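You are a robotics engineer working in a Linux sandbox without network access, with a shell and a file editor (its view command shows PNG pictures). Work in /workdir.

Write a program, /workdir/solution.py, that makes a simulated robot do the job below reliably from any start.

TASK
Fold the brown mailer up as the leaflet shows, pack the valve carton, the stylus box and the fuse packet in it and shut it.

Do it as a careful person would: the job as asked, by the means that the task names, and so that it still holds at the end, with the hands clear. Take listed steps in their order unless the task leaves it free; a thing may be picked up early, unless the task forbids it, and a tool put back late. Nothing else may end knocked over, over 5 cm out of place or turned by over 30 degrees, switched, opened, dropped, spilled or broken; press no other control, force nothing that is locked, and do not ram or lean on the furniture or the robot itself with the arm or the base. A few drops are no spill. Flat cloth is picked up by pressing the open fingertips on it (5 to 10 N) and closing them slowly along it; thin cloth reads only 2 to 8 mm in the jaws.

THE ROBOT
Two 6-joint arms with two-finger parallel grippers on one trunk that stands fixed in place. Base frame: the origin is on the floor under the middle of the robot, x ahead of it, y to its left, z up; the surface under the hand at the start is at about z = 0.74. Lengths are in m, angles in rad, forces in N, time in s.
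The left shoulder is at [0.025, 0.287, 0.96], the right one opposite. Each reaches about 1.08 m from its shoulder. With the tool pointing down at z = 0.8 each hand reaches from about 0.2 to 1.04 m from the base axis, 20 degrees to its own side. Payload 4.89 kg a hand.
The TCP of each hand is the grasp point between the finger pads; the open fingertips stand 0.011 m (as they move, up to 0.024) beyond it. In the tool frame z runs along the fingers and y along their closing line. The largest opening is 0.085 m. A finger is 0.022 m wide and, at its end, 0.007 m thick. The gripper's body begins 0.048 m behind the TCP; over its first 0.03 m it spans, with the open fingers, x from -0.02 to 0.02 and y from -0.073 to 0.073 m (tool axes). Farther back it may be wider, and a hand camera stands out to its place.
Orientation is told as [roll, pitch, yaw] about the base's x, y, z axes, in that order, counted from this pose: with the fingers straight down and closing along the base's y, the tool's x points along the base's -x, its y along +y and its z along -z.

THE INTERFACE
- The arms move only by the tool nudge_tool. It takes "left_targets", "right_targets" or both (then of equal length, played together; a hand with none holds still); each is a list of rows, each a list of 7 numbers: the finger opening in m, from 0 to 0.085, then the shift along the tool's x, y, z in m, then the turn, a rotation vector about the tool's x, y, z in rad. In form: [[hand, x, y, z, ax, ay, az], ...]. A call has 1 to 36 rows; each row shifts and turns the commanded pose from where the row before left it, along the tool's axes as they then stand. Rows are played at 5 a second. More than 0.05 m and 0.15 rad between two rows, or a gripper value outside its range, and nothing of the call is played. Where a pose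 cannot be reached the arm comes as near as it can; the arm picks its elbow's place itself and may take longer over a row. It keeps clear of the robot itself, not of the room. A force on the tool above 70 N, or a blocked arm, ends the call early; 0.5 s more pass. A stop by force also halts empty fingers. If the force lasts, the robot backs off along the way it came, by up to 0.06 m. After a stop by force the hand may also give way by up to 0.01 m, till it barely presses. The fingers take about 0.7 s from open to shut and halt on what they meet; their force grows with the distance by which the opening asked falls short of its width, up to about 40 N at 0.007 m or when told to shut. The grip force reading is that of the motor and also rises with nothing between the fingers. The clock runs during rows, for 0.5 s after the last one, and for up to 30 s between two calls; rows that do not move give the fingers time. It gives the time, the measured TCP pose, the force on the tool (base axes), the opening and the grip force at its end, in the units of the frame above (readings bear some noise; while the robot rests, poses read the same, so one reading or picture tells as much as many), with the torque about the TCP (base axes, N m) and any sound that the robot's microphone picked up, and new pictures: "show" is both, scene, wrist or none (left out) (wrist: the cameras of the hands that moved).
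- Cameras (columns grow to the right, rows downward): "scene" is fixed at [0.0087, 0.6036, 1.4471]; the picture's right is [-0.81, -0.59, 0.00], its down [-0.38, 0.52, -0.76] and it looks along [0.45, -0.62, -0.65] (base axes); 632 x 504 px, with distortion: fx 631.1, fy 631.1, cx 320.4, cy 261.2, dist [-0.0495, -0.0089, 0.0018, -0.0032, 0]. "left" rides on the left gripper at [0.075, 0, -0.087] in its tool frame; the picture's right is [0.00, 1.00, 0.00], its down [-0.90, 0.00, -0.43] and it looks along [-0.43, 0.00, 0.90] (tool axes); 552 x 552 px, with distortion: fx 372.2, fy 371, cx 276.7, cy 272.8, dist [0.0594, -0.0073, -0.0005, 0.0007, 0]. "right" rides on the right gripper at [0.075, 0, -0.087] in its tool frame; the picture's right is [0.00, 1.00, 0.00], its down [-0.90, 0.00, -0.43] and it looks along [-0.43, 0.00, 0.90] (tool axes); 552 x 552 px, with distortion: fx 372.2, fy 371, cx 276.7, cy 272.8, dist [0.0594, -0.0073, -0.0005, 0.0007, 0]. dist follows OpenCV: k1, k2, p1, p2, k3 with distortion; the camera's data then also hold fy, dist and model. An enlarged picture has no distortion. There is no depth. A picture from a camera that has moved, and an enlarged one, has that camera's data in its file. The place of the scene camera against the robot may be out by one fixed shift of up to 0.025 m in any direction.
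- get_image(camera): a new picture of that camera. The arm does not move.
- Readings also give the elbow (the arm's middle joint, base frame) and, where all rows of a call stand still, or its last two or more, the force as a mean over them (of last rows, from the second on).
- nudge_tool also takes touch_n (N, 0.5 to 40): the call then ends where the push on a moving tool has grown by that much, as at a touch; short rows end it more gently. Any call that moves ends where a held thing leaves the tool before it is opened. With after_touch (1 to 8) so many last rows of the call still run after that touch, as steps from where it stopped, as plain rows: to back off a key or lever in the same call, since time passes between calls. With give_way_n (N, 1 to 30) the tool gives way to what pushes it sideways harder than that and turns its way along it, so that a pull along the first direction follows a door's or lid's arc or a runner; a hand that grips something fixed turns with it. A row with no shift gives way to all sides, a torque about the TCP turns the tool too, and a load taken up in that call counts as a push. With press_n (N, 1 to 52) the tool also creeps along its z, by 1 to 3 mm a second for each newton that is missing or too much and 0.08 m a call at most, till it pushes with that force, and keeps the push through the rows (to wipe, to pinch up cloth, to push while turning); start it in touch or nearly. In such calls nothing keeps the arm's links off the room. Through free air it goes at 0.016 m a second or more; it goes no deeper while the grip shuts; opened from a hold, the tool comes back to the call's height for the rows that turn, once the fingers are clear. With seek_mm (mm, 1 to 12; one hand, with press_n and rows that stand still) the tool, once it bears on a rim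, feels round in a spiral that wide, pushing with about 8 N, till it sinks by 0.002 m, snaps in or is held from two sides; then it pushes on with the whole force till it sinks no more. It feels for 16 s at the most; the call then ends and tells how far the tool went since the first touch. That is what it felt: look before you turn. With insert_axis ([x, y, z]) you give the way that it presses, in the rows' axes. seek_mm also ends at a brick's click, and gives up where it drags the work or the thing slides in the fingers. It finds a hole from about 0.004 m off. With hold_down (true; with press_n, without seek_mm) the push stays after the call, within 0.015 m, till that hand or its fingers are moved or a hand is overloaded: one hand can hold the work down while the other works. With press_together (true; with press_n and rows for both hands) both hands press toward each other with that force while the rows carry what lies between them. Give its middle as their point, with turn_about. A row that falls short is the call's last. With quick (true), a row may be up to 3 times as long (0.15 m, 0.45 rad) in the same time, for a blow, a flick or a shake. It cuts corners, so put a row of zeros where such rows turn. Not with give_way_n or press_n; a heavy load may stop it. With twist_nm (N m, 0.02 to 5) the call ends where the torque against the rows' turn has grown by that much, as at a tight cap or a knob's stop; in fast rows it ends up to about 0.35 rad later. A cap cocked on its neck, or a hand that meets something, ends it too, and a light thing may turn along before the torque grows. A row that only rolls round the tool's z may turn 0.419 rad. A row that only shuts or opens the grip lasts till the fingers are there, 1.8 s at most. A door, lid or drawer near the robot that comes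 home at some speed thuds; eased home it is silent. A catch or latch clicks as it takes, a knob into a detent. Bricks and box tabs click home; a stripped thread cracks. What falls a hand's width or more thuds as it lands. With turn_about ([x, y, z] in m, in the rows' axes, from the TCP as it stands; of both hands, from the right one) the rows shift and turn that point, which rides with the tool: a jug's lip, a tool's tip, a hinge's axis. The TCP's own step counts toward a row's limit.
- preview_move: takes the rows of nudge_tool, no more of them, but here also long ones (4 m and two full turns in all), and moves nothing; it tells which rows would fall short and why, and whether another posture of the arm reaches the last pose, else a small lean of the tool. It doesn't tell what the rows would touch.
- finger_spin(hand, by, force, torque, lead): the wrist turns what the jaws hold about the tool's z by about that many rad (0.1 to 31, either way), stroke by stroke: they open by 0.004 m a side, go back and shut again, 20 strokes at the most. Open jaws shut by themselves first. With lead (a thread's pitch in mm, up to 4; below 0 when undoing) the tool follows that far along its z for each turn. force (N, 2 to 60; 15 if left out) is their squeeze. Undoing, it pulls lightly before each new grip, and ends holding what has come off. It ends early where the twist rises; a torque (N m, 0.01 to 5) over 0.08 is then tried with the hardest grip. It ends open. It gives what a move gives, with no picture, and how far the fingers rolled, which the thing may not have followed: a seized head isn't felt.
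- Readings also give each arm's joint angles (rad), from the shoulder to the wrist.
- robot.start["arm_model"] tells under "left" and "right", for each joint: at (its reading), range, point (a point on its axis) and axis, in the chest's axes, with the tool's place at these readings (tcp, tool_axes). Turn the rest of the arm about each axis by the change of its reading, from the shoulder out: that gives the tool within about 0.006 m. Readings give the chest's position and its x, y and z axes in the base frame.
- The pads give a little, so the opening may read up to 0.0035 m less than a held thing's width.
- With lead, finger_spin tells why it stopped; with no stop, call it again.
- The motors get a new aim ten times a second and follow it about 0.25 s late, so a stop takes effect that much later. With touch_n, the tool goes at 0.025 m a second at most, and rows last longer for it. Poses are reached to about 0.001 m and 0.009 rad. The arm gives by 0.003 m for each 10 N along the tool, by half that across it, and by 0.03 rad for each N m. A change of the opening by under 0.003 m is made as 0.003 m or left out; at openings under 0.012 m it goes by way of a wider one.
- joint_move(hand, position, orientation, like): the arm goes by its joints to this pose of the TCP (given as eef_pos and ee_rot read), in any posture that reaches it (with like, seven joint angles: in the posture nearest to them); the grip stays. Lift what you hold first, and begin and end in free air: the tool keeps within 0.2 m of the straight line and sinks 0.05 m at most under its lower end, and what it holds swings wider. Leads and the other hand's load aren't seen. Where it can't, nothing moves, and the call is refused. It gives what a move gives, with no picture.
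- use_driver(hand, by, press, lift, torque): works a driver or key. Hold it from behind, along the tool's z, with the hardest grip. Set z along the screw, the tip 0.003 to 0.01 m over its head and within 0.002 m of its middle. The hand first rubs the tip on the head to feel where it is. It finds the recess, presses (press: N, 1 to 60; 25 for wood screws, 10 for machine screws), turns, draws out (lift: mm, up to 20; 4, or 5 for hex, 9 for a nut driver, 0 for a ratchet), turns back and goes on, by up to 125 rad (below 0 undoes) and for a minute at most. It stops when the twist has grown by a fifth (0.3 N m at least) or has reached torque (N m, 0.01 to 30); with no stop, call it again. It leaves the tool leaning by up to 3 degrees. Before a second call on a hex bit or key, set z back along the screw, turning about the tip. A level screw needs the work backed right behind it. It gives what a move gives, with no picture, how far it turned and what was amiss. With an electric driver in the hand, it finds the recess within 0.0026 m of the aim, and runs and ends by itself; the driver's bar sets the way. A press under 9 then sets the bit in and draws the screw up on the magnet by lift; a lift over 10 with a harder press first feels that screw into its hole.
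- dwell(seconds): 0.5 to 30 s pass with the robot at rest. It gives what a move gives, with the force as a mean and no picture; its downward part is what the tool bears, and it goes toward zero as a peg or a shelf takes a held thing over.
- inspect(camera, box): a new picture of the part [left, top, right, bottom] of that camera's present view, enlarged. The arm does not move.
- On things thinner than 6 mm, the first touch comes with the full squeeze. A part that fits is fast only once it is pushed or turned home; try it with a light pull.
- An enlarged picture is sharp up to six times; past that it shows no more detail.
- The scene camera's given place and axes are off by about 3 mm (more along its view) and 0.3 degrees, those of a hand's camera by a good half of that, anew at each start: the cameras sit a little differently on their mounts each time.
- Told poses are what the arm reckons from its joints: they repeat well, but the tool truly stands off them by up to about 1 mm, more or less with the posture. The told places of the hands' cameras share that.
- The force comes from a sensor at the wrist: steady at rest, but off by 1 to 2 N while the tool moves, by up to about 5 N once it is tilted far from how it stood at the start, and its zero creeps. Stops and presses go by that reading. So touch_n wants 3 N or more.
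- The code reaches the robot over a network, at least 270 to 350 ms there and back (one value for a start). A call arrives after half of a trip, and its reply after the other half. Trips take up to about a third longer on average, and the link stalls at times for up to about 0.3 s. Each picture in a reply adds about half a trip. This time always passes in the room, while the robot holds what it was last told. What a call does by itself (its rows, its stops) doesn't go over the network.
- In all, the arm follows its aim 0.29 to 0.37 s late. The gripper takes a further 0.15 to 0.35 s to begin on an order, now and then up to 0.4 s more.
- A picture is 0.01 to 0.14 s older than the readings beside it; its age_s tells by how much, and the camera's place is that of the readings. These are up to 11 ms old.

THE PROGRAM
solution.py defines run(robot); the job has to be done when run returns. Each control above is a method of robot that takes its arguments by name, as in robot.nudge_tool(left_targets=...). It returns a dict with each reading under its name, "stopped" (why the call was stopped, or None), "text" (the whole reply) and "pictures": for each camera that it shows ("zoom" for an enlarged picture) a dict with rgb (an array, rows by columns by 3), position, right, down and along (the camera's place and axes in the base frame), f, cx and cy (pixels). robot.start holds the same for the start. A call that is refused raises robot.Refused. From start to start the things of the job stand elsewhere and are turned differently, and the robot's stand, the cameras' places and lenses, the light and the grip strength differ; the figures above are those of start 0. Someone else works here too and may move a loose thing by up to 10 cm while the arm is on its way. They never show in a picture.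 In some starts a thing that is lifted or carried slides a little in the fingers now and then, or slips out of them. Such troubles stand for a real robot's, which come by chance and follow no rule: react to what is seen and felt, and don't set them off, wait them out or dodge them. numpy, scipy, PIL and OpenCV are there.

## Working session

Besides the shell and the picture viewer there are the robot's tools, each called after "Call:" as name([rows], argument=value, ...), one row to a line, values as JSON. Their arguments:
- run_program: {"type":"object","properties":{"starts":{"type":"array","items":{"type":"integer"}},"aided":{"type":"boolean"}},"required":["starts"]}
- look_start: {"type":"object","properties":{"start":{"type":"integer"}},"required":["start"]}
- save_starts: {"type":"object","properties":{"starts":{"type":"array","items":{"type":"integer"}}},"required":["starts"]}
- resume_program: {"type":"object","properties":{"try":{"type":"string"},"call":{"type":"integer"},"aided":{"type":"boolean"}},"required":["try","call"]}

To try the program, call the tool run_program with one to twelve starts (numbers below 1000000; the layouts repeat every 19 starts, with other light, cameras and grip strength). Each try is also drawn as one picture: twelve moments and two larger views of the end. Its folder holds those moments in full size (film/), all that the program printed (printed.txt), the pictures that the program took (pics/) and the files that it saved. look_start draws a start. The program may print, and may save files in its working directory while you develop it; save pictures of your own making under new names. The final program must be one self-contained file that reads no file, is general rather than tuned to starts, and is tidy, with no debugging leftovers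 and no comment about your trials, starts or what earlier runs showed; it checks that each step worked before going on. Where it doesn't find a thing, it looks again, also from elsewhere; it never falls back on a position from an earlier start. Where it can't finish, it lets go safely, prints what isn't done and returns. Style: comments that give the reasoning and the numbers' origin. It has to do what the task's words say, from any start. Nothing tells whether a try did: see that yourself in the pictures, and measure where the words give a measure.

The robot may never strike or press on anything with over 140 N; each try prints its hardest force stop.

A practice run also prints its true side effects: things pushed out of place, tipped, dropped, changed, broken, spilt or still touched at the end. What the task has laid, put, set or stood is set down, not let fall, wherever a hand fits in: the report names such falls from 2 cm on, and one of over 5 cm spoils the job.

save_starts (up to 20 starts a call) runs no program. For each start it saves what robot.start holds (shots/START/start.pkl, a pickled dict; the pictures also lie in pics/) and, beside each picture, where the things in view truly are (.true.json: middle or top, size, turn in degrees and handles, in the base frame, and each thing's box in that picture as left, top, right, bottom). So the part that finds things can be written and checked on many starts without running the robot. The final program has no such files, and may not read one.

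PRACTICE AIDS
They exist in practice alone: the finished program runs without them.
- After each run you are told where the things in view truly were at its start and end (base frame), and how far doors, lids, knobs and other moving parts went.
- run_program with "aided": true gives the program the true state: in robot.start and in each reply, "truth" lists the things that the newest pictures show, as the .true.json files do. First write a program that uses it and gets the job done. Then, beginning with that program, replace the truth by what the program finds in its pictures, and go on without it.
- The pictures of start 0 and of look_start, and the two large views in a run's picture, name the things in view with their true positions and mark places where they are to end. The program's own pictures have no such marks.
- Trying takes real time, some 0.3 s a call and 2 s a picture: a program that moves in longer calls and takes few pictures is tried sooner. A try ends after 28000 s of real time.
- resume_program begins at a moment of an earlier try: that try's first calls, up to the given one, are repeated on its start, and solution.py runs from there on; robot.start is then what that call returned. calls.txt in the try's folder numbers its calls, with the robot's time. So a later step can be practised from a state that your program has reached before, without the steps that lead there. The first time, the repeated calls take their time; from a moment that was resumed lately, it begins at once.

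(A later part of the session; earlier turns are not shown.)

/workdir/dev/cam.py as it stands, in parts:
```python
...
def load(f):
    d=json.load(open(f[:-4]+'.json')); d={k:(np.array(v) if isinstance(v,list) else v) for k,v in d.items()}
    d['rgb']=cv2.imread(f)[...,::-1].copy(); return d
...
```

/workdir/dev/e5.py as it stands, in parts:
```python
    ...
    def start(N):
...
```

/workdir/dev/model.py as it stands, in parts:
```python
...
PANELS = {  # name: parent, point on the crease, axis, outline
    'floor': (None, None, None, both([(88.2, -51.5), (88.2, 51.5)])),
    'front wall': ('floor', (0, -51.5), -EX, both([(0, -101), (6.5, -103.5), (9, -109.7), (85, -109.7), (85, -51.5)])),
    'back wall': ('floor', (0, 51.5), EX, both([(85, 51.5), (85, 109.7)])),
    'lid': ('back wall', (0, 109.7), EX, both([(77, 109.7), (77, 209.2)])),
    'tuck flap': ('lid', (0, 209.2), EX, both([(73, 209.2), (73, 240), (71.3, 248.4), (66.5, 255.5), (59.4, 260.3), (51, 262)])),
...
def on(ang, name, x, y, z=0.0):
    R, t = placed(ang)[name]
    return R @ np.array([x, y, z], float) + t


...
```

View /workdir/start0/pics/000_scene.png

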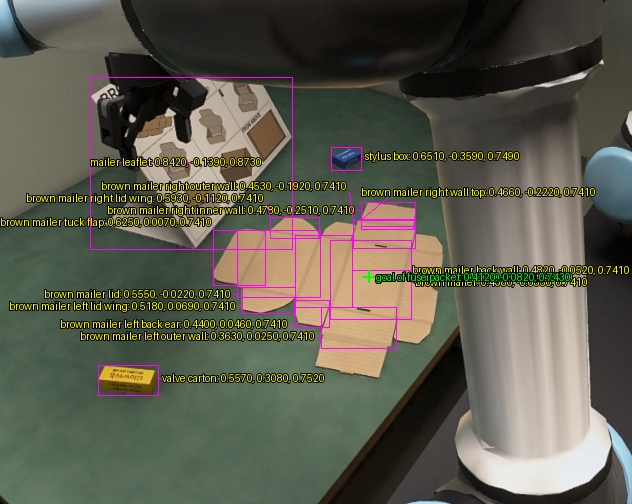

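```bash
cd /workdir; cat > dev/lay.py <<'E'
import json,glob,pickle
for n in range(19):
    T={}
    for f in glob.glob(f'shots/{n}/pics/*.true.json'):
        d=json.load(open(f))
        d=d if isinstance(d,list) else d.get('things',d)
        for t in d: T[t['name']]=t
    s=f'{n:2d} '
    for k in ('brown mailer','mailer leaflet','valve carton','stylus box','fuse packet'):
        t=T.get(k); s+= f"{k[:4]} {t['centre'][0]:.2f},{t['centre'][1]:.2f},{t.get('yaw',0):.0f} | " if t else f'{k[:4]} - | '
    print(s)
s=pickle.load(open('shots/0/start.pkl','rb'))
print([j['range'] for j in s['arm_model']['left']['joints']] if 'joints' in s['arm_model']['left'] else s['arm_model']['left'])
E
python dev/lay.py; ls runs/012_start12 runs/012_start12/film
```

```text
 0 brow 0.41,-0.08,-67 | mail 0.84,-0.14,-75 | valv 0.56,0.31,30 | styl 0.65,-0.36,80 | fuse 0.34,-0.34,-169 | 
 1 brow 0.53,-0.03,54 | mail 0.86,-0.01,-101 | valv 0.52,0.28,-11 | styl 0.54,-0.28,-18 | fuse 0.67,-0.17,22 | 
 2 brow 0.48,-0.01,-82 | mail - | valv 0.56,0.31,87 | styl 0.49,-0.28,95 | fuse 0.41,-0.30,-67 | 
 3 brow 0.47,0.00,-76 | mail - | valv 0.55,0.25,-52 | styl 0.69,-0.33,125 | fuse 0.51,-0.31,-66 | 
 4 brow 0.37,-0.03,-90 | mail 0.73,-0.15,-93 | valv 0.31,0.24,-150 | styl 0.47,-0.22,-80 | fuse 0.47,-0.34,-43 | 
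 5 brow 0.35,-0.01,-84 | mail 0.76,-0.02,-80 | valv 0.42,0.22,57 | styl - | fuse 0.45,-0.29,-85 | 
 6 brow 0.42,-0.05,-60 | mail 0.79,0.07,-82 | valv 0.46,0.25,29 | styl 0.65,-0.26,-68 | fuse 0.57,-0.28,-100 | 
 7 brow 0.36,0.05,-122 | mail 0.79,-0.02,-79 | valv 0.32,0.29,-158 | styl 0.50,-0.29,136 | fuse 0.59,-0.21,90 | 
 8 brow 0.41,-0.04,-118 | mail - | valv 0.43,0.24,107 | styl 0.49,-0.28,174 | fuse 0.35,-0.29,-100 | 
 9 brow 0.60,0.04,-126 | mail - | valv 0.76,0.25,-176 | styl 0.84,-0.24,-2 | fuse 0.65,-0.27,-12 | 
10 brow 0.49,0.02,-127 | mail 0.93,0.05,-80 | valv 0.56,0.32,-151 | styl 0.72,-0.35,15 | fuse 0.80,-0.22,-170 | 
11 brow 0.54,-0.10,-121 | mail - | valv 0.74,0.12,-53 | styl 0.76,-0.33,107 | fuse 0.55,-0.31,-74 | 
12 brow 0.41,-0.02,-92 | mail - | valv 0.62,0.20,164 | styl 0.53,-0.22,-169 | fuse 0.42,-0.30,42 | 
13 brow 0.47,-0.03,-106 | mail - | valv 0.60,0.30,-168 | styl 0.70,-0.20,142 | fuse 0.51,-0.31,38 | 
14 brow 0.42,-0.08,-115 | mail - | valv 0.64,0.33,72 | styl 0.50,-0.33,-114 | fuse 0.58,-0.35,-54 | 
15 brow 0.32,0.04,-105 | mail 0.77,-0.07,-93 | valv 0.48,0.34,-127 | styl 0.56,-0.20,36 | fuse 0.36,-0.19,159 | 
16 brow 0.49,-0.05,-97 | mail - | valv 0.58,0.29,174 | styl 0.79,-0.18,-177 | fuse 0.62,-0.35,12 | 
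17 brow 0.47,-0.12,-96 | mail - | valv 0.57,0.13,-40 | styl 0.58,-0.34,-31 | fuse 0.44,-0.41,-152 | 
18 brow 0.43,0.07,-114 | mail 0.88,0.05,-85 | valv 0.67,0.25,-73 | styl 0.60,-0.31,-167 | fuse 0.70,-0.12,-77 | 
{'at': [0.25639, 0.34575, 0.0, 1.49976, 1.84429, 1.56975, 0.25744], 'range': [[-2.96706, 2.96706], [-1.65806, 1.95477], [0.0, 0.0], [0.03491, 2.86234], [-1.15192, 4.76475], [-2.96706, 2.96706], [-3.05433, 3.05433]], 'point': [[0.06, 0.42, 0.0], [0.025, 0.2865, 0.0], [0.025, 0.2865, 0.0], [0.1976, 0.3767, 0.3998], [0.5625, 0.281, 0.2935], [0.5303, 0.1582, 0.2935], [0.6269, 0.1327, 0.1933]], 'axis': [[0.0, 0.0, -1.0], [0.2536, 0.9673, 0.0], [0.0, 0.0, 0.0], [0.2536, 0.9673, 0.0], [-0.2536, -0.9673, 0.0], [0.9673, -0.2536, -0.0013], [0.0016, 0.0007, 1.0]], 'slides': [False, False, False, False, False, False, False], 'tcp': [0.6267, 0.1326, 0.0513], 'tool_axes': [[-1.0, -0.001, 0.0016], [-0.001, 1.0, -0.0007], [-0.0016, -0.0007, -1.0]]}
runs/012_start12:
calls.txt
film
film.png
pics
printed.txt
solution.py

runs/012_start12/film:
00_0s.png
01_4s.png
02_11s.png
03_16s.png
04_22s.png
05_30s.png
06_48s.png
07_56s.png
08_65s.png
09_90s.png
10_92s.png
11_93s.png
```

```bash
cd /workdir; cat > dev/rig.py <<'E'
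import numpy as np
import cv2
from scipy.spatial.transform import Rotation as Rot

EX, EY, EZ = np.eye(3)
R0 = np.diag([-1.0, 1.0, -1.0])
HANDS = ('left', 'right')
TABLE = 740.0
T = 2.7


def rot(axis, deg):
    a = np.asarray(axis, float)
    return Rot.from_rotvec(a / np.linalg.norm(a) * np.radians(deg)).as_matrix()


def cs(deg):
    return np.cos(np.radians(deg)), np.sin(np.radians(deg))


def reach(w):
    y = 37 - (85 - w) / 2
    return 11 + np.sqrt(57.5 ** 2 - y * y) - 44


def attitude(twist, lean):
    return Rot.from_rotvec([-lean[1], lean[0], 0], degrees=True).as_matrix() @ rot(EZ, twist) @ R0


def twist_lean(R):
    up = -R[:, 2]
    lean = up[:2] * np.degrees(np.arctan2(np.hypot(*up[:2]), up[2])) / max(np.hypot(*up[:2]), 1e-9)
    spin = Rot.from_rotvec([lean[1], -lean[0], 0], degrees=True).as_matrix() @ R @ R0
    return np.degrees(np.arctan2(spin[1, 0], spin[0, 0])), lean


class Pose:
    def __init__(self, p, R, w):
        self.p, self.R, self.w = np.asarray(p, float), R, w

    def moved(self, d=0, w=None):
        return Pose(self.p + d, self.R, self.w if w is None else w)

    @property
    def tips(self):
        return self.p + self.R[:, 2] * reach(self.w)


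class Frame:
    def __init__(self, x, y, yaw, z=TABLE, k=1):
        self.o, self.yaw, self.k = np.array([x, y, z], float), yaw, k
        self.M = rot(EZ, yaw) @ np.diag([k, 1.0, 1.0])
        self.near, self.far = ('right', 'left')[::k]
        self.name = self.near

    def side(self, k):
        return Frame(*self.o[:2], self.yaw, self.o[2], k)

    def pt(self, p):
        return self.o + np.asarray(p, float) @ self.M.T

    def inv(self, P):
        return (np.asarray(P) - self.o) @ self.M

    def tool(self, p, cam=-90, lean=(0, 0), w=0.0, at=(0, 0, 0)):
        R = attitude(cam + 180, lean)
        tcp = np.asarray(p, float) - R @ (np.asarray(at, float) + [0, 0, reach(w)])
        return Pose(self.pt(tcp), self.M @ R @ np.diag([1.0, self.k, 1.0]), w)


class Rig:
    def __init__(self, robot):
        self.robot = robot
        self.truth, self.seen = {}, {}
        self.note(robot.start)
        self.cmd = {h: self.pose(h) for h in HANDS}

    def note(self, r):
        if 'left_eef_pos' in r:
            self.last = r
        for t in r.get('truth') or []:
            self.truth[t['name']] = t
        self.seen = {t['name']: t for t in r.get('truth') or []}
        self.calls = getattr(self, 'calls', -1) + 1
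        return r

    def width(self, h):
        return self.last[h + '_width'] * 1000

    def pose(self, h):
        R = Rot.from_euler('xyz', self.last[h + '_ee_rot']).as_matrix() @ R0
        return Pose(np.array(self.last[h + '_eef_pos']) * 1000, R, float(np.clip(self.width(h), 0, 85)))

    def force(self, h):
        return np.array(self.last.get(h + '_mean force', self.last[h + '_ft_force']))

    def resync(self, h):
        self.cmd[h] = self.pose(h).moved(w=self.cmd[h].w)

    def path(self, h, poses, step=45, turn=8):
        out, a = [], self.cmd[h]
        for b in poses:
            (ta, la), (tb, lb) = twist_lean(a.R), twist_lean(b.R)
            swing = np.hypot(tb - ta, np.linalg.norm(lb - la))
            n = int(max(1, np.ceil(np.linalg.norm(b.p - a.p) / step), np.ceil(swing / turn)))
            for u in np.arange(1, n + 1) / n:
                out.append(Pose(a.p + (b.p - a.p) * u, attitude(ta + (tb - ta) * u, la + (lb - la) * u), b.w))
            a = b
        return out

    def rows(self, a, path):
        rows = []
        for b in path:
            turn = Rot.from_matrix(a.R.T @ b.R).as_rotvec()
            rows.append([float(v) for v in (b.w / 1000, *(a.R.T @ (b.p - a.p) / 1000), *turn)])
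            a = b
        return rows

    def play(self, paths, show=None, **kw):
        n = max(len(p) for p in paths.values())
        paths = {h: p + [p[-1]] * (n - len(p)) for h, p in paths.items()}
        for i in range(0, n, 36):
            args = {h + '_targets': self.rows(self.cmd[h], p[i:i + 36]) for h, p in paths.items()}
            if show and i + 36 >= n:
                args['show'] = show
            r = self.note(self.robot.nudge_tool(**args, **kw))
            for h, p in paths.items():
                self.cmd[h] = p[i:i + 36][-1]
                if r['stopped'] or 'press_n' in kw:
                    self.resync(h)
            if r['stopped']:
                if 'touch_n' not in kw:
                    print('STOP', r['stopped'])
                break
        for h in paths:
            e = np.linalg.norm(self.pose(h).p - self.cmd[h].p)
            if e > 6:
                print('SHORT', h, round(e), r['text'][:300])
        return r

    def go(self, h, *poses, step=45, turn=8, **kw):
        return self.play({h: self.path(h, poses, step, turn)}, **kw)

    def over(self, h, pose, z):
        """Path up to tip height z, across, and down to the pose."""
        a = self.cmd[h]
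        return self.path(h, [a.moved(EZ * max(0, TABLE + z - a.tips[2])), pose.moved(EZ * max(0, TABLE + z - pose.tips[2])), pose])

    def press(self, h, n, axis, path=None, rows=5, **kw):
        a = self.cmd[h]
        return self.play({h: path or [a] * rows}, press_n=n, insert_axis=[float(v) for v in a.R.T @ axis], **kw)
E
cat > dev/aid.py <<'E'

SH = {'left': 'L', 'right': 'R', 'front': 'f', 'back': 'b', 'outer': 'out', 'inner': 'in', 'wall': '', 'top': 'top', 'ear': 'e', 'lid': 'lid', 'wing': 'w', 'tuck': 'tuck', 'flap': ''}
PIV = {'front wall': (0, -51.5), 'back wall': (0, 51.5), 'lid': (0, 109.7), 'tuck flap': (0, 209.2)}
for side, k in (('left', -1), ('right', 1)):
    PIV.update({side + ' front ear': (85 * k, -81.3), side + ' back ear': (85 * k, 81.3), side + ' outer wall': (88.2 * k, 0), side + ' wall top': (146.4 * k, 0),
                side + ' inner wall': (153.2 * k, 0), side + ' lid wing': (77 * k, 157.8)})


def true_state(g):
    ang = {n[13:]: t['now'] for n, t in g.truth.items() if 'now' in t}
    m = g.seen.get('brown mailer') or g.truth['brown mailer']
    A, B = [np.zeros(2)], [np.array(m['centre'][:2]) * 1000]
    for n, t in g.seen.items():
        if 'now' in t:
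            par = PANELS[n[13:]][0]
            chain = True
            while par != 'floor':
                chain &= 'brown mailer ' + par in g.seen
                par = PANELS[par][0]
            if chain:
                A.append(on(ang, n[13:], *PIV[n[13:]])[:2]); B.append(np.array(t['pivot'][:2]) * 1000)
    A, B = np.array(A), np.array(B)
    a, b = A - A.mean(0), B - B.mean(0)
    yaw = np.degrees(np.arctan2((a[:, 0] * b[:, 1] - a[:, 1] * b[:, 0]).sum(), (a * b).sum())) if len(A) > 3 else m['yaw']
    o = B.mean(0) - rot(EZ, yaw)[:2, :2] @ A.mean(0)
    return Frame(*o, yaw), ang


def rep(g, tag, only=None, h=None):
    out = {''.join(SH[w] for w in n.split()[2:]): t['now'] for n, t in g.seen.items() if 'now' in t}
    s = ' '.join(f'{k}={v:.0f}' for k, v in sorted(out.items()) if (only is None and abs(v) > 1.5) or (only and k in only.split()))
    F, _ = true_state(g)
    F0 = getattr(g, 'F0', F); g.F0 = F
    d = F0.inv(F.o)
    m = g.seen.get('brown mailer', {})
    if np.hypot(*d[:2]) > 0.7 or abs(F.yaw - F0.yaw) > 0.4: s += f' | d {d[0]:.1f},{d[1]:.1f},{F.yaw - F0.yaw:.1f}'
    if m.get('tilt', 0) > 1: s += f" tilt {m['tilt']}"
    if h: s += ' F' + str(np.round(g.force(h) @ F.M).astype(int))
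    print(f'[{g.calls}] {tag}: {s}')
E
python - <<'E'
s=open('/workdir/dev/model.py').read()
open('/workdir/dev/panels.py','w').write(s[:s.index("PIV = {")])
E
cat > dev/f1.py <<'E'

def hold(g, h, pose_at, z=150):
    """pose_at(z): the hand's pose with its tips at height z."""
    g.play({h: g.over(h, pose_at(14), z) + g.path(h, [])})
    g.go(h, pose_at(3), step=4)
    g.press(h, 35, -EZ, rows=6, hold_down=True)


def unhold(g, h):
    g.resync(h)


def edge_lift(g, S, h, at, push, to, z=150):
    """at(deg, out, dz): pose with the pad at the edge."""
    a = at(0, 6, 8)
    g.play({h: g.over(h, a, z) + [a] * 2})
    g.go(h, at(0, 6, -5), touch_n=3, step=2)
    z0 = g.pose(h).p[2] - at(0, 6, 0).p[2]
    g.go(h, at(0, 1.5, z0 + 0.2))
    g.press(h, 12, S.M @ push)
    g.cmd[h] = at(0, 0, 0)
    down = np.array(push) * cs(15)[0] - EZ * cs(15)[1]
    g.press(h, 12, S.M @ down, path=[at(t, 0, 0) for t in to])


def walls(g):
    F, _ = true_state(g); S = F.side(1)
    hold(g, S.far, lambda z: S.tool([0, -5, z], 180, (-25, 0), 50, at=(-11, 0, 0)))
    n = np.array([0.35, 0.937, 0])
    cam = -np.degrees(np.arctan2(n[0], n[1]))
    def wing(t, out=0, dz=0, lean=(1.4, 3.7)):
        c, s = cs(t)
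        r = 196.2 - 51.5
        return S.tool(np.array([96, 51.5 + r * c, r * s + dz]) + n * out, cam, lean, 50, at=(0, -25, 0))
    h = S.near
    edge_lift(g, S, h, wing, -n, np.arange(1, 46, 1.5))
    rep(g, 'lift back', h=h)
    g.go(h, *[wing(t, 0, -6) for t in range(50, 76, 4)]); rep(g, 'push', h=h)
    g.go(h, *[wing(t, 0, -6) for t in range(70, 35, -5)], wing(35, 25, 0), wing(35, 25, 60)); rep(g, 'released')
    F, _ = true_state(g); S = F.side(1)
    def front(t, out=0, dz=0):
        c, s = cs(t)
        return S.tool([55, -51.5 - 58.2 * c - out, 58.2 * s + dz], 0, (0, -4), 50, at=(0, 25, 0))
    edge_lift(g, S, h, front, EY, np.arange(2, 45, 3), 170)
    rep(g, 'lift front', h=h)
    g.go(h, *[front(t, 0, -6) for t in range(50, 76, 4)]); rep(g, 'push', h=h)
    g.go(h, *[front(t, 0, -6) for t in range(70, 35, -5)], front(35, 25, 0), front(35, 25, 60), show='both'); rep(g, 'released')


def run(robot):
    g = Rig(robot)
    F, _ = true_state(g)
    g.play({'left': g.path('left', [F.tool([-150, 50, 300], -90, (0, -20), 50)]), 'right': g.path('right', [F.tool([150, 50, 300], -90, (0, -20), 50)])}, show='both')
    rep(g, 'start')
    walls(g)
E
cat > dev/mk.sh <<'E'
#!/bin/bash
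cd /workdir/dev; cat rig.py panels.py aid.py "$@" > ../solution.py; python -m py_compile ../solution.py
E
chmod +x dev/mk.sh; dev/mk.sh f1.py
python - <<'E'
import sys; sys.path.insert(0,'/workdir')
from solution import *
F=Frame(400,0,-90)
for cam in (0,180,-90):
    p=F.tool([0,0,0],cam); print(cam, np.round(F.M.T@p.R[:,0],2), np.round(F.M.T@p.R[:,1],2), twist_lean(p.R))
E
```

```text
0 [ 1. -0.  0.] [-0. -1.  0.] (np.float64(90.00000000000001), array([-0., -0.]))
180 [-1.  0.  0.] [0. 1. 0.] (np.float64(-90.0), array([-0., -0.]))
-90 [-0. -1.  0.] [-1.  0.  0.] (np.float64(0.0), array([-0., -0.]))
```

Call:
run_program(starts=[12], aided=true)

```text
start 12: the program ran to its end; ended at 53 s after 18 calls; force stops 0; side effects: spares box is still touched; picture: runs/013_start12/film.png
truly, at the start (base frame, m): brown mailer middle [0.411, -0.024, 0.741], turned -92.0 degrees; valve carton middle [0.623, 0.198, 0.752], turned 164.0 degrees; brown mailer inside top [0.415, -0.024, 0.743], turned -92.0 degrees; stylus box middle [0.527, -0.221, 0.749], turned -169.0 degrees; fuse packet middle [0.425, -0.3, 0.748], turned 42.0 degrees; brown mailer left back ear middle [0.494, 0.08, 0.741], turned to 0.0 degrees (shut 90.0, open 0.0); brown mailer left lid wing middle [0.575, 0.068, 0.741], turned to 0.0 degrees (shut 90.0, open 0.0); brown mailer left inner wall middle [0.418, 0.157, 0.741], turned to -0.0 degrees (shut 90.0, open 0.0); brown mailer left wall top middle [0.417, 0.125, 0.741], turned to -0.0 degrees (shut 90.0, open 0.0); brown mailer left outer wall middle [0.416, 0.093, 0.741], turned to -0.0 degrees (shut 90.0, open 0.0); brown mailer right inner wall middle [0.405, -0.206, 0.741], turned to -0.0 degrees (shut 90.0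, open 0.0); brown mailer right lid wing middle [0.567, -0.128, 0.741], turned to 0.0 degrees (shut 90.0, open 0.0); brown mailer back wall middle [0.492, -0.027, 0.741], turned to -0.0 degrees (shut 90.0, open 0.0); brown mailer lid middle [0.571, -0.03, 0.741], turned to -0.0 degrees (shut 90.0, open 0.0); brown mailer right back ear middle [0.486, -0.135, 0.741], turned to 0.0 degrees (shut 90.0, open 0.0); brown mailer right wall top middle [0.406, -0.174, 0.741], turned to -0.0 degrees (shut 90.0, open 0.0)
truly, at the end (base frame, m): brown mailer middle [0.411, -0.024, 0.741], turned -92.0 degrees; valve carton middle [0.623, 0.198, 0.752], turned 164.0 degrees; brown mailer inside top [0.415, -0.024, 0.743], turned -92.0 degrees; stylus box middle [0.527, -0.221, 0.749], turned -169.0 degrees; fuse packet middle [0.425, -0.3, 0.748], turned 42.0 degrees; brown mailer front wall middle [0.331, -0.021, 0.741], turned to 0.0 degrees (shut 90.0, open 0.0); brown mailer back wall middle [0.492, -0.027, 0.741], turned to 0.0 degrees (shut 90.0, open 0.0); brown mailer left outer wall middle [0.416, 0.093, 0.742], turned to 0.1 degrees (shut 90.0, open 0.0); brown mailer left front ear middle [0.336, 0.086, 0.742], turned to 0.0 degrees (shut 90.0, open 0.0); brown mailer left back ear middle [0.495, 0.08, 0.742], turned to 0.1 degrees (shut 90.0, open 0.0); brown mailer right front ear middle [0.328, -0.129, 0.742], turned to 0.0 degrees (shut 90.0, open 0.0); brown mailer left wall top middle [0.417, 0.125, 0.742], turned to -0.0 degrees (shut 90.0, open 0.0); brown mailer right outer wall middle [0.407, -0.142, 0.742], turned to 0.0 degrees (shut 90.0, open 0.0); brown mailer right back ear middle [0.486, -0.135, 0.742], turned to 0.0 degrees (shut 90.0, open 0.0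); brown mailer left inner wall middle [0.418, 0.157, 0.742], turned to -0.0 degrees (shut 90.0, open 0.0); brown mailer lid middle [0.57, -0.03, 0.747], turned to 6.5 degrees (shut 90.0, open 0.0)
truly, parts that move: brown mailer left back ear turns from 90 (shut) to 0 (open) degrees: 0 at the start, 0 to 0.1 on the way, 0.1 at the end; brown mailer left lid wing turns from 90 (shut) to 0 (open) degrees: 0 at the start, 0 to 0 on the way, 0 at the end; brown mailer left inner wall turns from 90 (shut) to 0 (open) degrees: -0 at the start, -0 to -0 on the way, -0 at the end; brown mailer left wall top turns from 90 (shut) to 0 (open) degrees: -0 at the start, -0 to -0 on the way, -0 at the end; brown mailer left outer wall turns from 90 (shut) to 0 (open) degrees: -0 at the start, -0 to 0.1 on the way, 0.1 at the end; brown mailer right inner wall turns from 90 (shut) to 0 (open) degrees: -0 at the start, -0 to -0 on the way, -0 at the end; brown mailer right lid wing turns from 90 (shut) to 0 (open) degrees: 0 at the start, 0 to 0.6 on the way, 0.6 at the end; brown mailer back wall turns from 90 (shut) to 0 (open) degrees: -0 at the start, -0 to 0.4 on the way, 0 at the end
[1] start: 
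SHORT left 8 time_s: 9.2
left_eef_pos: [0.4078, -0.0049, 0.7652]
left_ee_rot: [-0.003, -0.443, -1.606]
left_ft_force: [-2.4, 3.1, 19.7]
left_moment: [-0.07, 0.24, -0.02]
left_width: 0.0524
left_finger_force: 4.7
left_joint angles: [0.454, 0.522, 0.0, 2.234, 2.943, 1.166, -1.114]
left_elbow: [0.2469, 0.3212, 1.32
[9] lift back: lid=6 F[0 0 0]
[10] push: lid=6 F[1 0 0]
[11] released: 
[16] lift front:  F[ 0 -1  0]
[17] push:  F[0 0 0]
[18] released: lid=6
```

```bash
cd /workdir; cat runs/013_start12/calls.txt | cut -c1-260
```

```text
1 2.0 s nudge_tool
2 7.0 s nudge_tool
3 9.2 s nudge_tool
4 11.5 s nudge_tool
5 15.9 s nudge_tool
6 18.1 s nudge_tool
7 19.4 s nudge_tool
8 21.4 s nudge_tool
9 28.5 s nudge_tool
10 30.9 s nudge_tool
11 34.0 s nudge_tool
12 37.6 s nudge_tool
13 39.7 s nudge_tool
14 41.0 s nudge_tool
15 43.0 s nudge_tool
16 47.0 s nudge_tool
17 49.4 s nudge_tool
18 52.5 s nudge_tool
```

View /workdir/runs/013_start12/film.png

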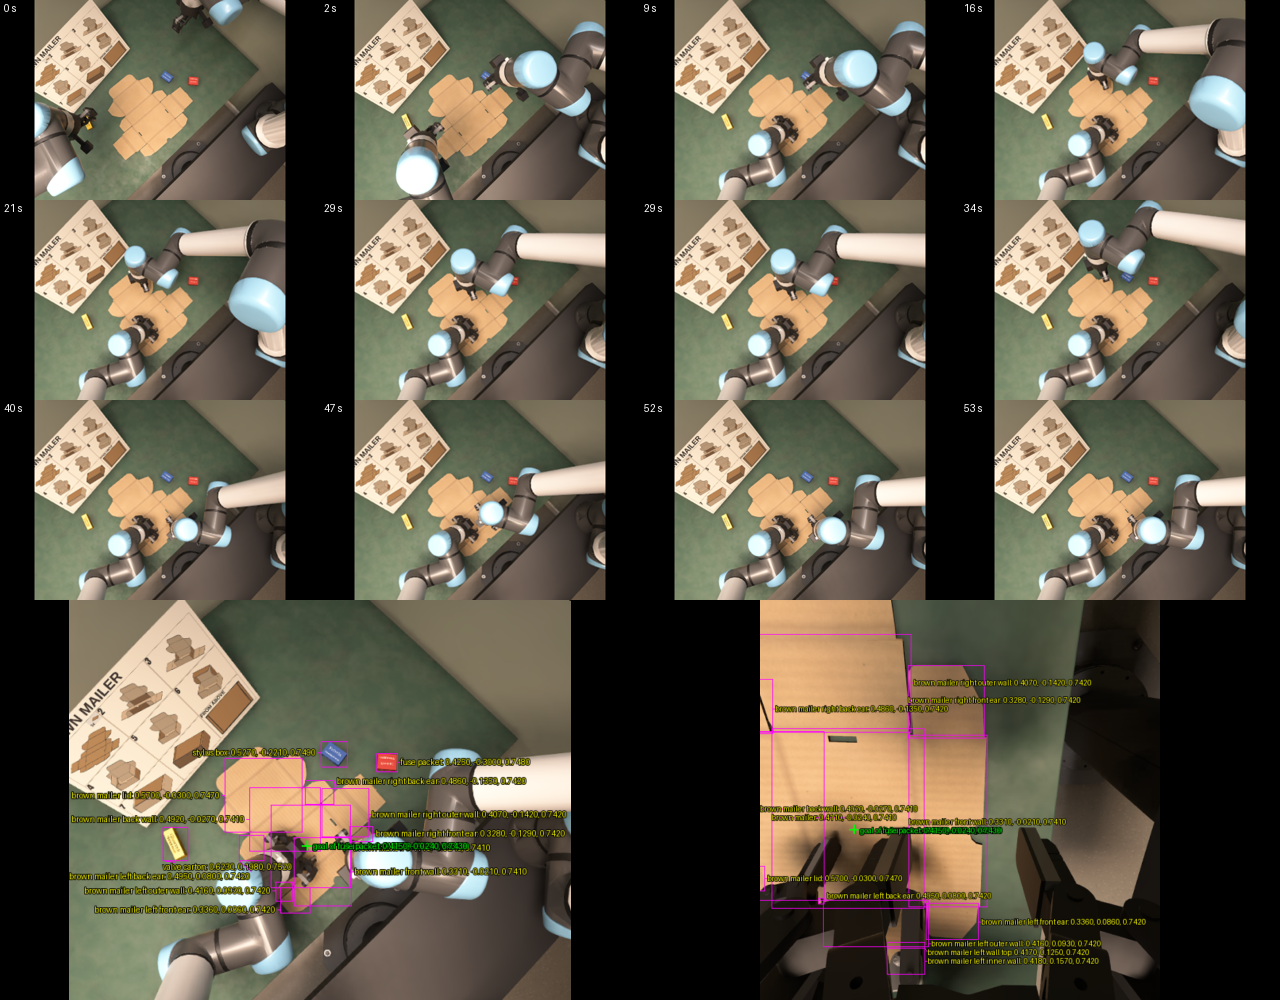

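```bash
cd /workdir; python - <<'E'
s=open('dev/f1.py').read()
s=s.replace("at=(-11, 0, 0)))\n    n =","at=(11, 0, 0)))\n    n =")
s=s.replace("""    g.press(h, 12, S.M @ push)
""","""    print('z0', round(z0, 1), np.round(g.force(h) @ S.M, 1), np.round((g.pose(h).p - at(0, 0, 0).p) @ S.M, 1), g.width(h))
    g.press(h, 12, S.M @ push)
    print(np.round(g.force(h) @ S.M, 1), np.round((g.pose(h).p - at(0, 0, 0).p) @ S.M, 1), g.width(h))
""")
s=s.replace("""    g.press(h, 12, S.M @ down, path=[at(t, 0, 0) for t in to])
""","""    g.press(h, 12, S.M @ down, path=[at(t, 0, 0) for t in to])
    print(np.round(g.force(h) @ S.M, 1), np.round((g.pose(h).p - at(to[-1], 0, 0).p) @ S.M, 1), g.width(h))
""")
i=s.index("    edge_lift(g, S, h, wing"); j=s.index("    F, _ = true_state(g); S = F.side(1)\n    def front")
s=s[:i]+s[j:]
s=s.replace("rep(g, 'lift front', h=h)","rep(g, 'lift front', 'f', h=h)")
open('dev/f2.py','w').write(s)
E
dev/mk.sh f2.py
```

```text
(no output)
```

Call:
run_program(starts=[12], aided=true)

```text
start 12: the program ran to its end; ended at 32 s after 11 calls; force stops 0; side effects: spares box is still touched; picture: runs/014_start12/film.png
truly, at the start (base frame, m): brown mailer middle [0.411, -0.024, 0.741], turned -92.0 degrees; valve carton middle [0.623, 0.198, 0.752], turned 164.0 degrees; brown mailer inside top [0.415, -0.024, 0.743], turned -92.0 degrees; stylus box middle [0.527, -0.221, 0.749], turned -169.0 degrees; fuse packet middle [0.425, -0.3, 0.748], turned 42.0 degrees; brown mailer left back ear middle [0.494, 0.08, 0.741], turned to 0.0 degrees (shut 90.0, open 0.0); brown mailer left lid wing middle [0.575, 0.068, 0.741], turned to 0.0 degrees (shut 90.0, open 0.0); brown mailer left inner wall middle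 [0.418, 0.157, 0.741], turned to -0.0 degrees (shut 90.0, open 0.0); brown mailer left wall top middle [0.417, 0.125, 0.741], turned to -0.0 degrees (shut 90.0, open 0.0); brown mailer left outer wall middle [0.416, 0.093, 0.741], turned to -0.0 degrees (shut 90.0, open 0.0); brown mailer right inner wall middle [0.405, -0.206, 0.741], turned to -0.0 degrees (shut 90.0, open 0.0); brown mailer right lid wing middle [0.567, -0.128, 0.741], turned to 0.0 degrees (shut 90.0, open 0.0); brown mailer back wall middle [0.492, -0.027, 0.741], turned to -0.0 degrees (shut 90.0, open 0.0); brown mailer lid middle [0.571, -0.03, 0.741], turned to -0.0 degrees (shut 90.0, open 0.0); brown mailer right back ear middle [0.486, -0.135, 0.741], turned to 0.0 degrees (shut 90.0, open 0.0); brown mailer right wall top middle [0.406, -0.174, 0.741], turned to -0.0 degrees (shut 90.0, open 0.0)
truly, at the end (base frame, m): brown mailer middle [0.413, -0.024, 0.741], turned -92.0 degrees; valve carton middle [0.623, 0.198, 0.752], turned 164.0 degrees; brown mailer inside top [0.417, -0.024, 0.743], turned -92.0 degrees; stylus box middle [0.527, -0.221, 0.749], turned -169.0 degrees; fuse packet middle [0.425, -0.3, 0.748], turned 42.0 degrees; brown mailer front wall middle [0.337, -0.022, 0.757], turned to 33.4 degrees (shut 90.0, open 0.0); brown mailer back wall middle [0.493, -0.027, 0.741], turned to 0.0 degrees (shut 90.0, open 0.0); brown mailer right front ear middle [0.335, -0.129, 0.757], turned to 0.0 degrees (shut 90.0, open 0.0); brown mailer right outer wall middle [0.409, -0.142, 0.742], turned to 0.1 degrees (shut 90.0, open 0.0); brown mailer left outer wall middle [0.416, 0.093, 0.741], turned to 0.0 degrees (shut 90.0, open 0.0); brown mailer left front ear middle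 [0.341, 0.085, 0.757], turned to 0.0 degrees (shut 90.0, open 0.0); brown mailer right back ear middle [0.489, -0.134, 0.742], turned to 0.0 degrees (shut 90.0, open 0.0); brown mailer left back ear middle [0.495, 0.081, 0.742], turned to 0.0 degrees (shut 90.0, open 0.0); brown mailer right wall top middle [0.408, -0.174, 0.742], turned to -0.0 degrees (shut 90.0, open 0.0); brown mailer left wall top middle [0.417, 0.126, 0.742], turned to -0.0 degrees (shut 90.0, open 0.0); brown mailer lid middle [0.572, -0.029, 0.742], turned to -0.0 degrees (shut 90.0, open 0.0)
truly, parts that move: brown mailer left back ear turns from 90 (shut) to 0 (open) degrees: 0 at the start, 0 to 0 on the way, 0 at the end; brown mailer left lid wing turns from 90 (shut) to 0 (open) degrees: 0 at the start, 0 to 0 on the way, 0 at the end; brown mailer left inner wall turns from 90 (shut) to 0 (open) degrees: -0 at the start, -0 to -0 on the way, -0 at the end; brown mailer left wall top turns from 90 (shut) to 0 (open) degrees: -0 at the start, -0 to -0 on the way, -0 at the end; brown mailer left outer wall turns from 90 (shut) to 0 (open) degrees: -0 at the start, -0 to -0 on the way, 0 at the end; brown mailer right inner wall turns from 90 (shut) to 0 (open) degrees: -0 at the start, -0 to -0 on the way, -0 at the end; brown mailer right lid wing turns from 90 (shut) to 0 (open) degrees: 0 at the start, 0 to 0 on the way, 0 at the end; brown mailer back wall turns from 90 (shut) to 0 (open) degrees: -0 at the start, -0 to -0 on the way, 0 at the end
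[1] start: 
z0 0.1 [0.2 0.  0.2] [ 0.1 -1.1  0.5] 50.5
[ 0.9 -8.5  0.6] [ 0.3  2.9 -0.6] 52.900000000000006
[ 2.  -8.1  1.9] [ 0.6  4.9 -0.2] 52.400000000000006
[9] lift front: f=45 | d 0.0,1.2,0.4 F[ 2 -8  2]
[10] push: f=70 F[ 4 -8 12]
[11] released: f=33
```

```bash
cd /workdir; python - <<'E'
s=open('dev/f2.py').read()
s=s.replace("    hold(g, S.far","    0 and hold(g, S.far")
i=s.index("    F, _ = true_state(g)\n    g.play({'left'"); j=s.index("    rep(g, 'start')")
s=s[:i]+"    g.note(robot.get_image(camera='right'))\n"+s[j:]
open('dev/f3.py','w').write(s)
E
dev/mk.sh f3.py
```

```text
(no output)
```

Call:
resume_program(try="013_start12", call=11, aided=true)

```text
start 12: the program ran to its end; ended at 54 s after 8 calls; force stops 0; side effects: spares box is still touched; picture: runs/015_start12/film.png
truly, at the start (base frame, m): brown mailer middle [0.411, -0.024, 0.741], turned -92.0 degrees; valve carton middle [0.623, 0.198, 0.752], turned 164.0 degrees; brown mailer inside top [0.415, -0.024, 0.743], turned -92.0 degrees; stylus box middle [0.527, -0.221, 0.749], turned -169.0 degrees; fuse packet middle [0.425, -0.3, 0.748], turned 42.0 degrees; brown mailer left back ear middle [0.494, 0.08, 0.741], turned to 0.0 degrees (shut 90.0, open 0.0); brown mailer left lid wing middle [0.575, 0.068, 0.741], turned to 0.0 degrees (shut 90.0, open 0.0); brown mailer left inner wall middle [0.418, 0.157, 0.741], turned to -0.0 degrees (shut 90.0, open 0.0); brown mailer left wall top middle [0.417, 0.125, 0.741], turned to -0.0 degrees (shut 90.0, open 0.0); brown mailer left outer wall middle [0.416, 0.093, 0.741], turned to -0.0 degrees (shut 90.0, open 0.0); brown mailer right inner wall middle [0.405, -0.206, 0.741], turned to -0.0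 degrees (shut 90.0, open 0.0); brown mailer right lid wing middle [0.567, -0.128, 0.741], turned to 0.0 degrees (shut 90.0, open 0.0); brown mailer back wall middle [0.492, -0.027, 0.741], turned to -0.0 degrees (shut 90.0, open 0.0); brown mailer lid middle [0.571, -0.03, 0.741], turned to -0.0 degrees (shut 90.0, open 0.0); brown mailer right back ear middle [0.486, -0.135, 0.741], turned to 0.0 degrees (shut 90.0, open 0.0); brown mailer right wall top middle [0.406, -0.174, 0.741], turned to -0.0 degrees (shut 90.0, open 0.0)
truly, at the end (base frame, m): brown mailer middle [0.413, -0.024, 0.741], turned -92.0 degrees; valve carton middle [0.623, 0.198, 0.752], turned 164.0 degrees; brown mailer inside top [0.417, -0.024, 0.743], turned -92.0 degrees; stylus box middle [0.527, -0.221, 0.749], turned -169.0 degrees; fuse packet middle [0.425, -0.3, 0.748], turned 42.0 degrees; brown mailer front wall middle [0.334, -0.022, 0.75], turned to 17.1 degrees (shut 90.0, open 0.0); brown mailer back wall middle [0.494, -0.026, 0.741], turned to 0.0 degrees (shut 90.0, open 0.0); brown mailer left outer wall middle [0.416, 0.093, 0.742], turned to 0.1 degrees (shut 90.0, open 0.0); brown mailer left front ear middle [0.338, 0.085, 0.75], turned to 0.0 degrees (shut 90.0, open 0.0); brown mailer right front ear middle [0.332, -0.129, 0.75], turned to 0.0 degrees (shut 90.0, open 0.0); brown mailer left back ear middle [0.495, 0.081, 0.742], turned to 0.1 degrees (shut 90.0, open 0.0); brown mailer left wall top middle [0.417, 0.126, 0.742], turned to -0.0 degrees (shut 90.0, open 0.0); brown mailer right outer wall middle [0.41, -0.142, 0.741], turned to 0.0 degrees (shut 90.0, open 0.0); brown mailer right back ear middle [0.489, -0.134, 0.742], turned to 0.0 degrees (shut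 90.0, open 0.0); brown mailer left inner wall middle [0.418, 0.157, 0.742], turned to -0.0 degrees (shut 90.0, open 0.0); brown mailer lid middle [0.572, -0.028, 0.747], turned to 6.5 degrees (shut 90.0, open 0.0)
truly, parts that move: brown mailer left back ear turns from 90 (shut) to 0 (open) degrees: 0 at the start, 0 to 0.1 on the way, 0.1 at the end; brown mailer left lid wing turns from 90 (shut) to 0 (open) degrees: 0 at the start, 0 to 0 on the way, 0 at the end; brown mailer left inner wall turns from 90 (shut) to 0 (open) degrees: -0 at the start, -0 to -0 on the way, -0 at the end; brown mailer left wall top turns from 90 (shut) to 0 (open) degrees: -0 at the start, -0 to -0 on the way, -0 at the end; brown mailer left outer wall turns from 90 (shut) to 0 (open) degrees: -0 at the start, -0 to 0.1 on the way, 0.1 at the end; brown mailer right inner wall turns from 90 (shut) to 0 (open) degrees: -0 at the start, -0 to -0 on the way, -0 at the end; brown mailer right lid wing turns from 90 (shut) to 0 (open) degrees: 0 at the start, 0 to 0.6 on the way, 0.6 at the end; brown mailer back wall turns from 90 (shut) to 0 (open) degrees: -0 at the start, -0 to 0.4 on the way, 0 at the end
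[1] start: 
z0 -0.1 [-0.4 -0.7  0.1] [-0.2 -1.5  0.4] 50.5
[ 0.6 -7.7  1.3] [ 0.6  3.1 -0.1] 52.900000000000006
[ 2.2 -6.7  0.8] [ 0.2  4.9 -0.1] 52.1
[6] lift front: f=43 | d -0.2,1.8,0.7 F[ 2 -7  1]
[7] push: f=17 F[0 0 0]
[8] released: f=17 lid=6
```

```bash
cd /workdir; cat > dev/g1.py <<'E'

def hold(g, h, pose_at, z=150):
    g.play({h: g.over(h, pose_at(14), z)})
    g.go(h, pose_at(3), step=4)
    g.press(h, 35, -EZ, rows=6, hold_down=True)


def run(robot):
    g = Rig(robot)
    F, _ = true_state(g)
    g.play({'left': g.path('left', [F.tool([-150, 50, 300], -90, (0, -20), 50)]), 'right': g.path('right', [F.tool([150, 50, 300], -90, (0, -20), 50)])}, show='both')
    rep(g, 'start')
    F, _ = true_state(g); S = F.side(1); h = S.near
    hold(g, S.far, lambda z: S.tool([10, 0, z], 180, (-25, 0), 50, at=(11, 0, 0)))
    n = np.array([0.35, 0.937, 0])
    cam = -np.degrees(np.arctan2(n[0], n[1]))
    def wing(t, out=0, dz=0, lean=4, inward=0):
        c, s = cs(t)
        r = 196.2 - 51.5 - inward
        return S.tool(np.array([96, 51.5 + r * c, r * s + dz]) + n * out, cam, n[:2] * lean, 50, at=(0, -25, 0))
    def st(tag, ref):
        rep(g, tag + str(np.round((g.pose(h).p - ref.p) @ S.M, 1)) + str(np.round(g.force(h) @ S.M, 1)) + f' w{g.width(h):.1f}', 'b lid Rlidw')
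    a = wing(0, 6, 8)
    g.play({h: g.over(h, a, 150) + [a] * 2}, show='wrist')
    g.go(h, wing(0, 6, -5), touch_n=4, step=2)
    z0 = g.pose(h).p[2] - wing(0, 6, 0).p[2]
    st('table', wing(0))
    for N in (4, 6, 8, 12):
        g.go(h, wing(0, 1.5, z0 + 0.6))
        g.press(h, N, S.M @ -n, rows=8); st(f'press {N}', wing(0))
    g.note(robot.dwell(seconds=1)); st('dwell', wing(0))
    g.go(h, wing(0, 1.5, z0 + 0.6))
    g.press(h, 8, S.M @ -n, rows=5); st('press', wing(0))
    g.cmd[h] = wing(0)
    g.press(h, 8, S.M @ -n, path=[wing(t, 0, 0, 4 + 21 * t / 14) for t in np.arange(1, 14.1, 1)]); st('A', wing(14, 0, 0, 25))
    for t, i in ((20, 5), (25, 9), (30, 13), (40, 18), (60, 20)):
        g.go(h, wing(t, 0, 0, 25, i), step=4); st(f'B{t}', wing(t, 0, 0, 25, i))
    g.go(h, wing(20, 0, 0, 25, 20), wing(20, 45, 0, 15, 20), step=10); st('rel', wing(0))
E
dev/mk.sh g1.py
```

```text
(no output)
```

Call:
run_program(starts=[12], aided=true)

```text
start 12: the program ran to its end; ended at 58 s after 24 calls; force stops 0; side effects: spares box is still touched; picture: runs/016_start12/film.png
truly, at the start (base frame, m): brown mailer middle [0.411, -0.024, 0.741], turned -92.0 degrees; valve carton middle [0.623, 0.198, 0.752], turned 164.0 degrees; brown mailer inside top [0.415, -0.024, 0.743], turned -92.0 degrees; stylus box middle [0.527, -0.221, 0.749], turned -169.0 degrees; fuse packet middle [0.425, -0.3, 0.748], turned 42.0 degrees; brown mailer left back ear middle [0.494, 0.08, 0.741], turned to 0.0 degrees (shut 90.0, open 0.0); brown mailer left lid wing middle [0.575, 0.068, 0.741], turned to 0.0 degrees (shut 90.0, open 0.0); brown mailer left inner wall middle [0.418, 0.157, 0.741], turned to -0.0 degrees (shut 90.0, open 0.0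); brown mailer left wall top middle [0.417, 0.125, 0.741], turned to -0.0 degrees (shut 90.0, open 0.0); brown mailer left outer wall middle [0.416, 0.093, 0.741], turned to -0.0 degrees (shut 90.0, open 0.0); brown mailer right inner wall middle [0.405, -0.206, 0.741], turned to -0.0 degrees (shut 90.0, open 0.0); brown mailer right lid wing middle [0.567, -0.128, 0.741], turned to 0.0 degrees (shut 90.0, open 0.0); brown mailer back wall middle [0.492, -0.027, 0.741], turned to -0.0 degrees (shut 90.0, open 0.0); brown mailer lid middle [0.571, -0.03, 0.741], turned to -0.0 degrees (shut 90.0, open 0.0); brown mailer right back ear middle [0.486, -0.135, 0.741], turned to 0.0 degrees (shut 90.0, open 0.0); brown mailer right wall top middle [0.406, -0.174, 0.741], turned to -0.0 degrees (shut 90.0, open 0.0)
truly, at the end (base frame, m): brown mailer middle [0.412, -0.024, 0.741], turned -92.0 degrees; valve carton middle [0.623, 0.198, 0.752], turned 164.0 degrees; brown mailer inside top [0.416, -0.025, 0.743], turned -92.0 degrees; stylus box middle [0.527, -0.221, 0.749], turned -169.0 degrees; fuse packet middle [0.425, -0.3, 0.748], turned 42.0 degrees; brown mailer right lid wing middle [0.568, -0.128, 0.742], turned to -0.0 degrees (shut 90.0, open 0.0); brown mailer back wall middle [0.492, -0.027, 0.742], turned to 0.0 degrees (shut 90.0, open 0.0); brown mailer front wall middle [0.331, -0.022, 0.742], turned to 0.1 degrees (shut 90.0, open 0.0); brown mailer right outer wall middle [0.407, -0.142, 0.742], turned to 0.1 degrees (shut 90.0, open 0.0); brown mailer right back ear middle [0.487, -0.135, 0.742], turned to 0.0 degrees (shut 90.0, open 0.0); brown mailer right front ear middle [0.329, -0.129, 0.742], turned to 0.0 degrees (shut 90.0, open 0.0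); brown mailer lid middle [0.571, -0.03, 0.742], turned to -0.1 degrees (shut 90.0, open 0.0); brown mailer left outer wall middle [0.416, 0.093, 0.742], turned to 0.0 degrees (shut 90.0, open 0.0); brown mailer tuck flap middle [0.646, -0.033, 0.742], turned to 0.1 degrees (shut 90.0, open 0.0); brown mailer right wall top middle [0.406, -0.174, 0.742], turned to -0.0 degrees (shut 90.0, open 0.0); brown mailer left back ear middle [0.494, 0.08, 0.742], turned to 0.0 degrees (shut 90.0, open 0.0)
truly, parts that move: brown mailer left back ear turns from 90 (shut) to 0 (open) degrees: 0 at the start, 0 to 0 on the way, 0 at the end; brown mailer left lid wing turns from 90 (shut) to 0 (open) degrees: 0 at the start, 0 to 0 on the way, 0 at the end; brown mailer left inner wall turns from 90 (shut) to 0 (open) degrees: -0 at the start, -0 to -0 on the way, -0 at the end; brown mailer left wall top turns from 90 (shut) to 0 (open) degrees: -0 at the start, -0 to -0 on the way, -0 at the end; brown mailer left outer wall turns from 90 (shut) to 0 (open) degrees: -0 at the start, -0 to -0 on the way, 0 at the end; brown mailer right inner wall turns from 90 (shut) to 0 (open) degrees: -0 at the start, -0 to -0 on the way, -0 at the end; brown mailer right lid wing turns from 90 (shut) to 0 (open) degrees: 0 at the start, 0 to 0 on the way, -0 at the end; brown mailer back wall turns from 90 (shut) to 0 (open) degrees: -0 at the start, -0 to -0 on the way, 0 at the end
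[1] start: 
[6] table[1.6 4.8 0.1][0.5 0.  0.3] w50.5: Rlidw=0 b=0 lid=-0
[8] press 4[-1.1 -2.6  2.2][0.8 1.2 2.4] w51.3: Rlidw=-0 b=0 lid=-0
[10] press 6[-1.6 -4.4  2.1][0.6 2.4 6.8] w52.1: Rlidw=-0 b=0 lid=-0
[12] press 8[-1.8 -4.7  2. ][1.7 2.5 9.1] w52.1: Rlidw=-0 b=0 lid=-0
[14] press 12[-2.6 -6.9  1.8][ 2.3  5.1 11.6] w53.2: Rlidw=-0 b=0 lid=-0
[15] dwell[-2.7 -6.9  1.8][ 3.4  7.5 12.2] w53.2: Rlidw=-0 b=0 lid=-0
[17] press[-1.3 -3.1  0.1][ 1.4  3.9 10.1] w53.7: Rlidw=-0 b=0 lid=-0
[18] A[-10.5 -28.8   1.4][-0.1 -0.2  0.3] w50.8: Rlidw=-0 b=0 lid=-0
[19] B20[-0.   0.5 -0.4][-0.4 -0.2  0.2] w50.8: Rlidw=-0 b=0 lid=-0
[20] B25[-0.2  0.6 -0.3][ 0.1 -0.4  0.2] w50.8: Rlidw=-0 b=0 lid=-0
[21] B30[ 0.  -0.1 -0.6][-0.3  0.9  0. ] w50.8: Rlidw=-0 b=0 lid=-0
[22] B40[-0.1  0.3 -0.8][-0.4  0.3  0.9] w50.8: Rlidw=-0 b=0 lid=-0
[23] B60[ 0.6 -0.  -1.8][-0.   0.1  1. ] w50.8: Rlidw=-0 b=0 lid=-0
[24] rel[17.3 18.5 45. ][-0.1 -0.5  0.6] w50.8: Rlidw=-0 b=0 lid=-0
```

```bash
cd /workdir; cat > dev/g2.py <<'E'

def run(robot):
    g = Rig(robot)
    g.note(robot.get_image(camera='right'))
    F, _ = true_state(g); S = F.side(1); h = S.near
    n = np.array([0.35, 0.937, 0])
    cam = -np.degrees(np.arctan2(n[0], n[1]))
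    def wing(t, out=0, dz=0, lean=4, inward=0):
        c, s = cs(t)
        r = 196.2 - 51.5 - inward
        return S.tool(np.array([96, 51.5 + r * c, r * s + dz]) + n * out, cam, n[:2] * lean, 50, at=(0, -25, 0))
    g.cmd[h].w = 50
    def st(tag, ref):
        d = (g.pose(h).p - ref.p) @ S.M; f = g.force(h) @ S.M
        print(tag, f'n {d @ n:.1f} z {d[2]:.1f} Fn {f @ n:.1f} Fz {f[2]:.1f} w{g.width(h):.1f}', g.err if 0 else '')
    for lean, dz in ((4, 0.6), (4, -0.8), (8, -0.8), (2.8, -0.8)):
        print('lean', lean, 'dz', dz)
        g.go(h, wing(0, 6, 4, lean), wing(0, 6, 4, lean), wing(0, 5, dz + 7 * cs(lean)[1] - 0.5, lean), step=3)
        for o in (1.5, -0.5, -2, -3.5, -5):
            p = wing(0, o, dz + 7 * cs(lean)[1] - 0.5, lean)
            g.go(h, p, p, p, p, step=1); st(f' {o}', wing(0, 0, 7 * cs(lean)[1] - 0.5, lean))
    z = robot.inspect(camera='right', box=[330, 380, 480, 530])
    z = robot.inspect(camera='right', box=[70, 380, 220, 530])
E
dev/mk.sh g2.py
```

```text
(no output)
```

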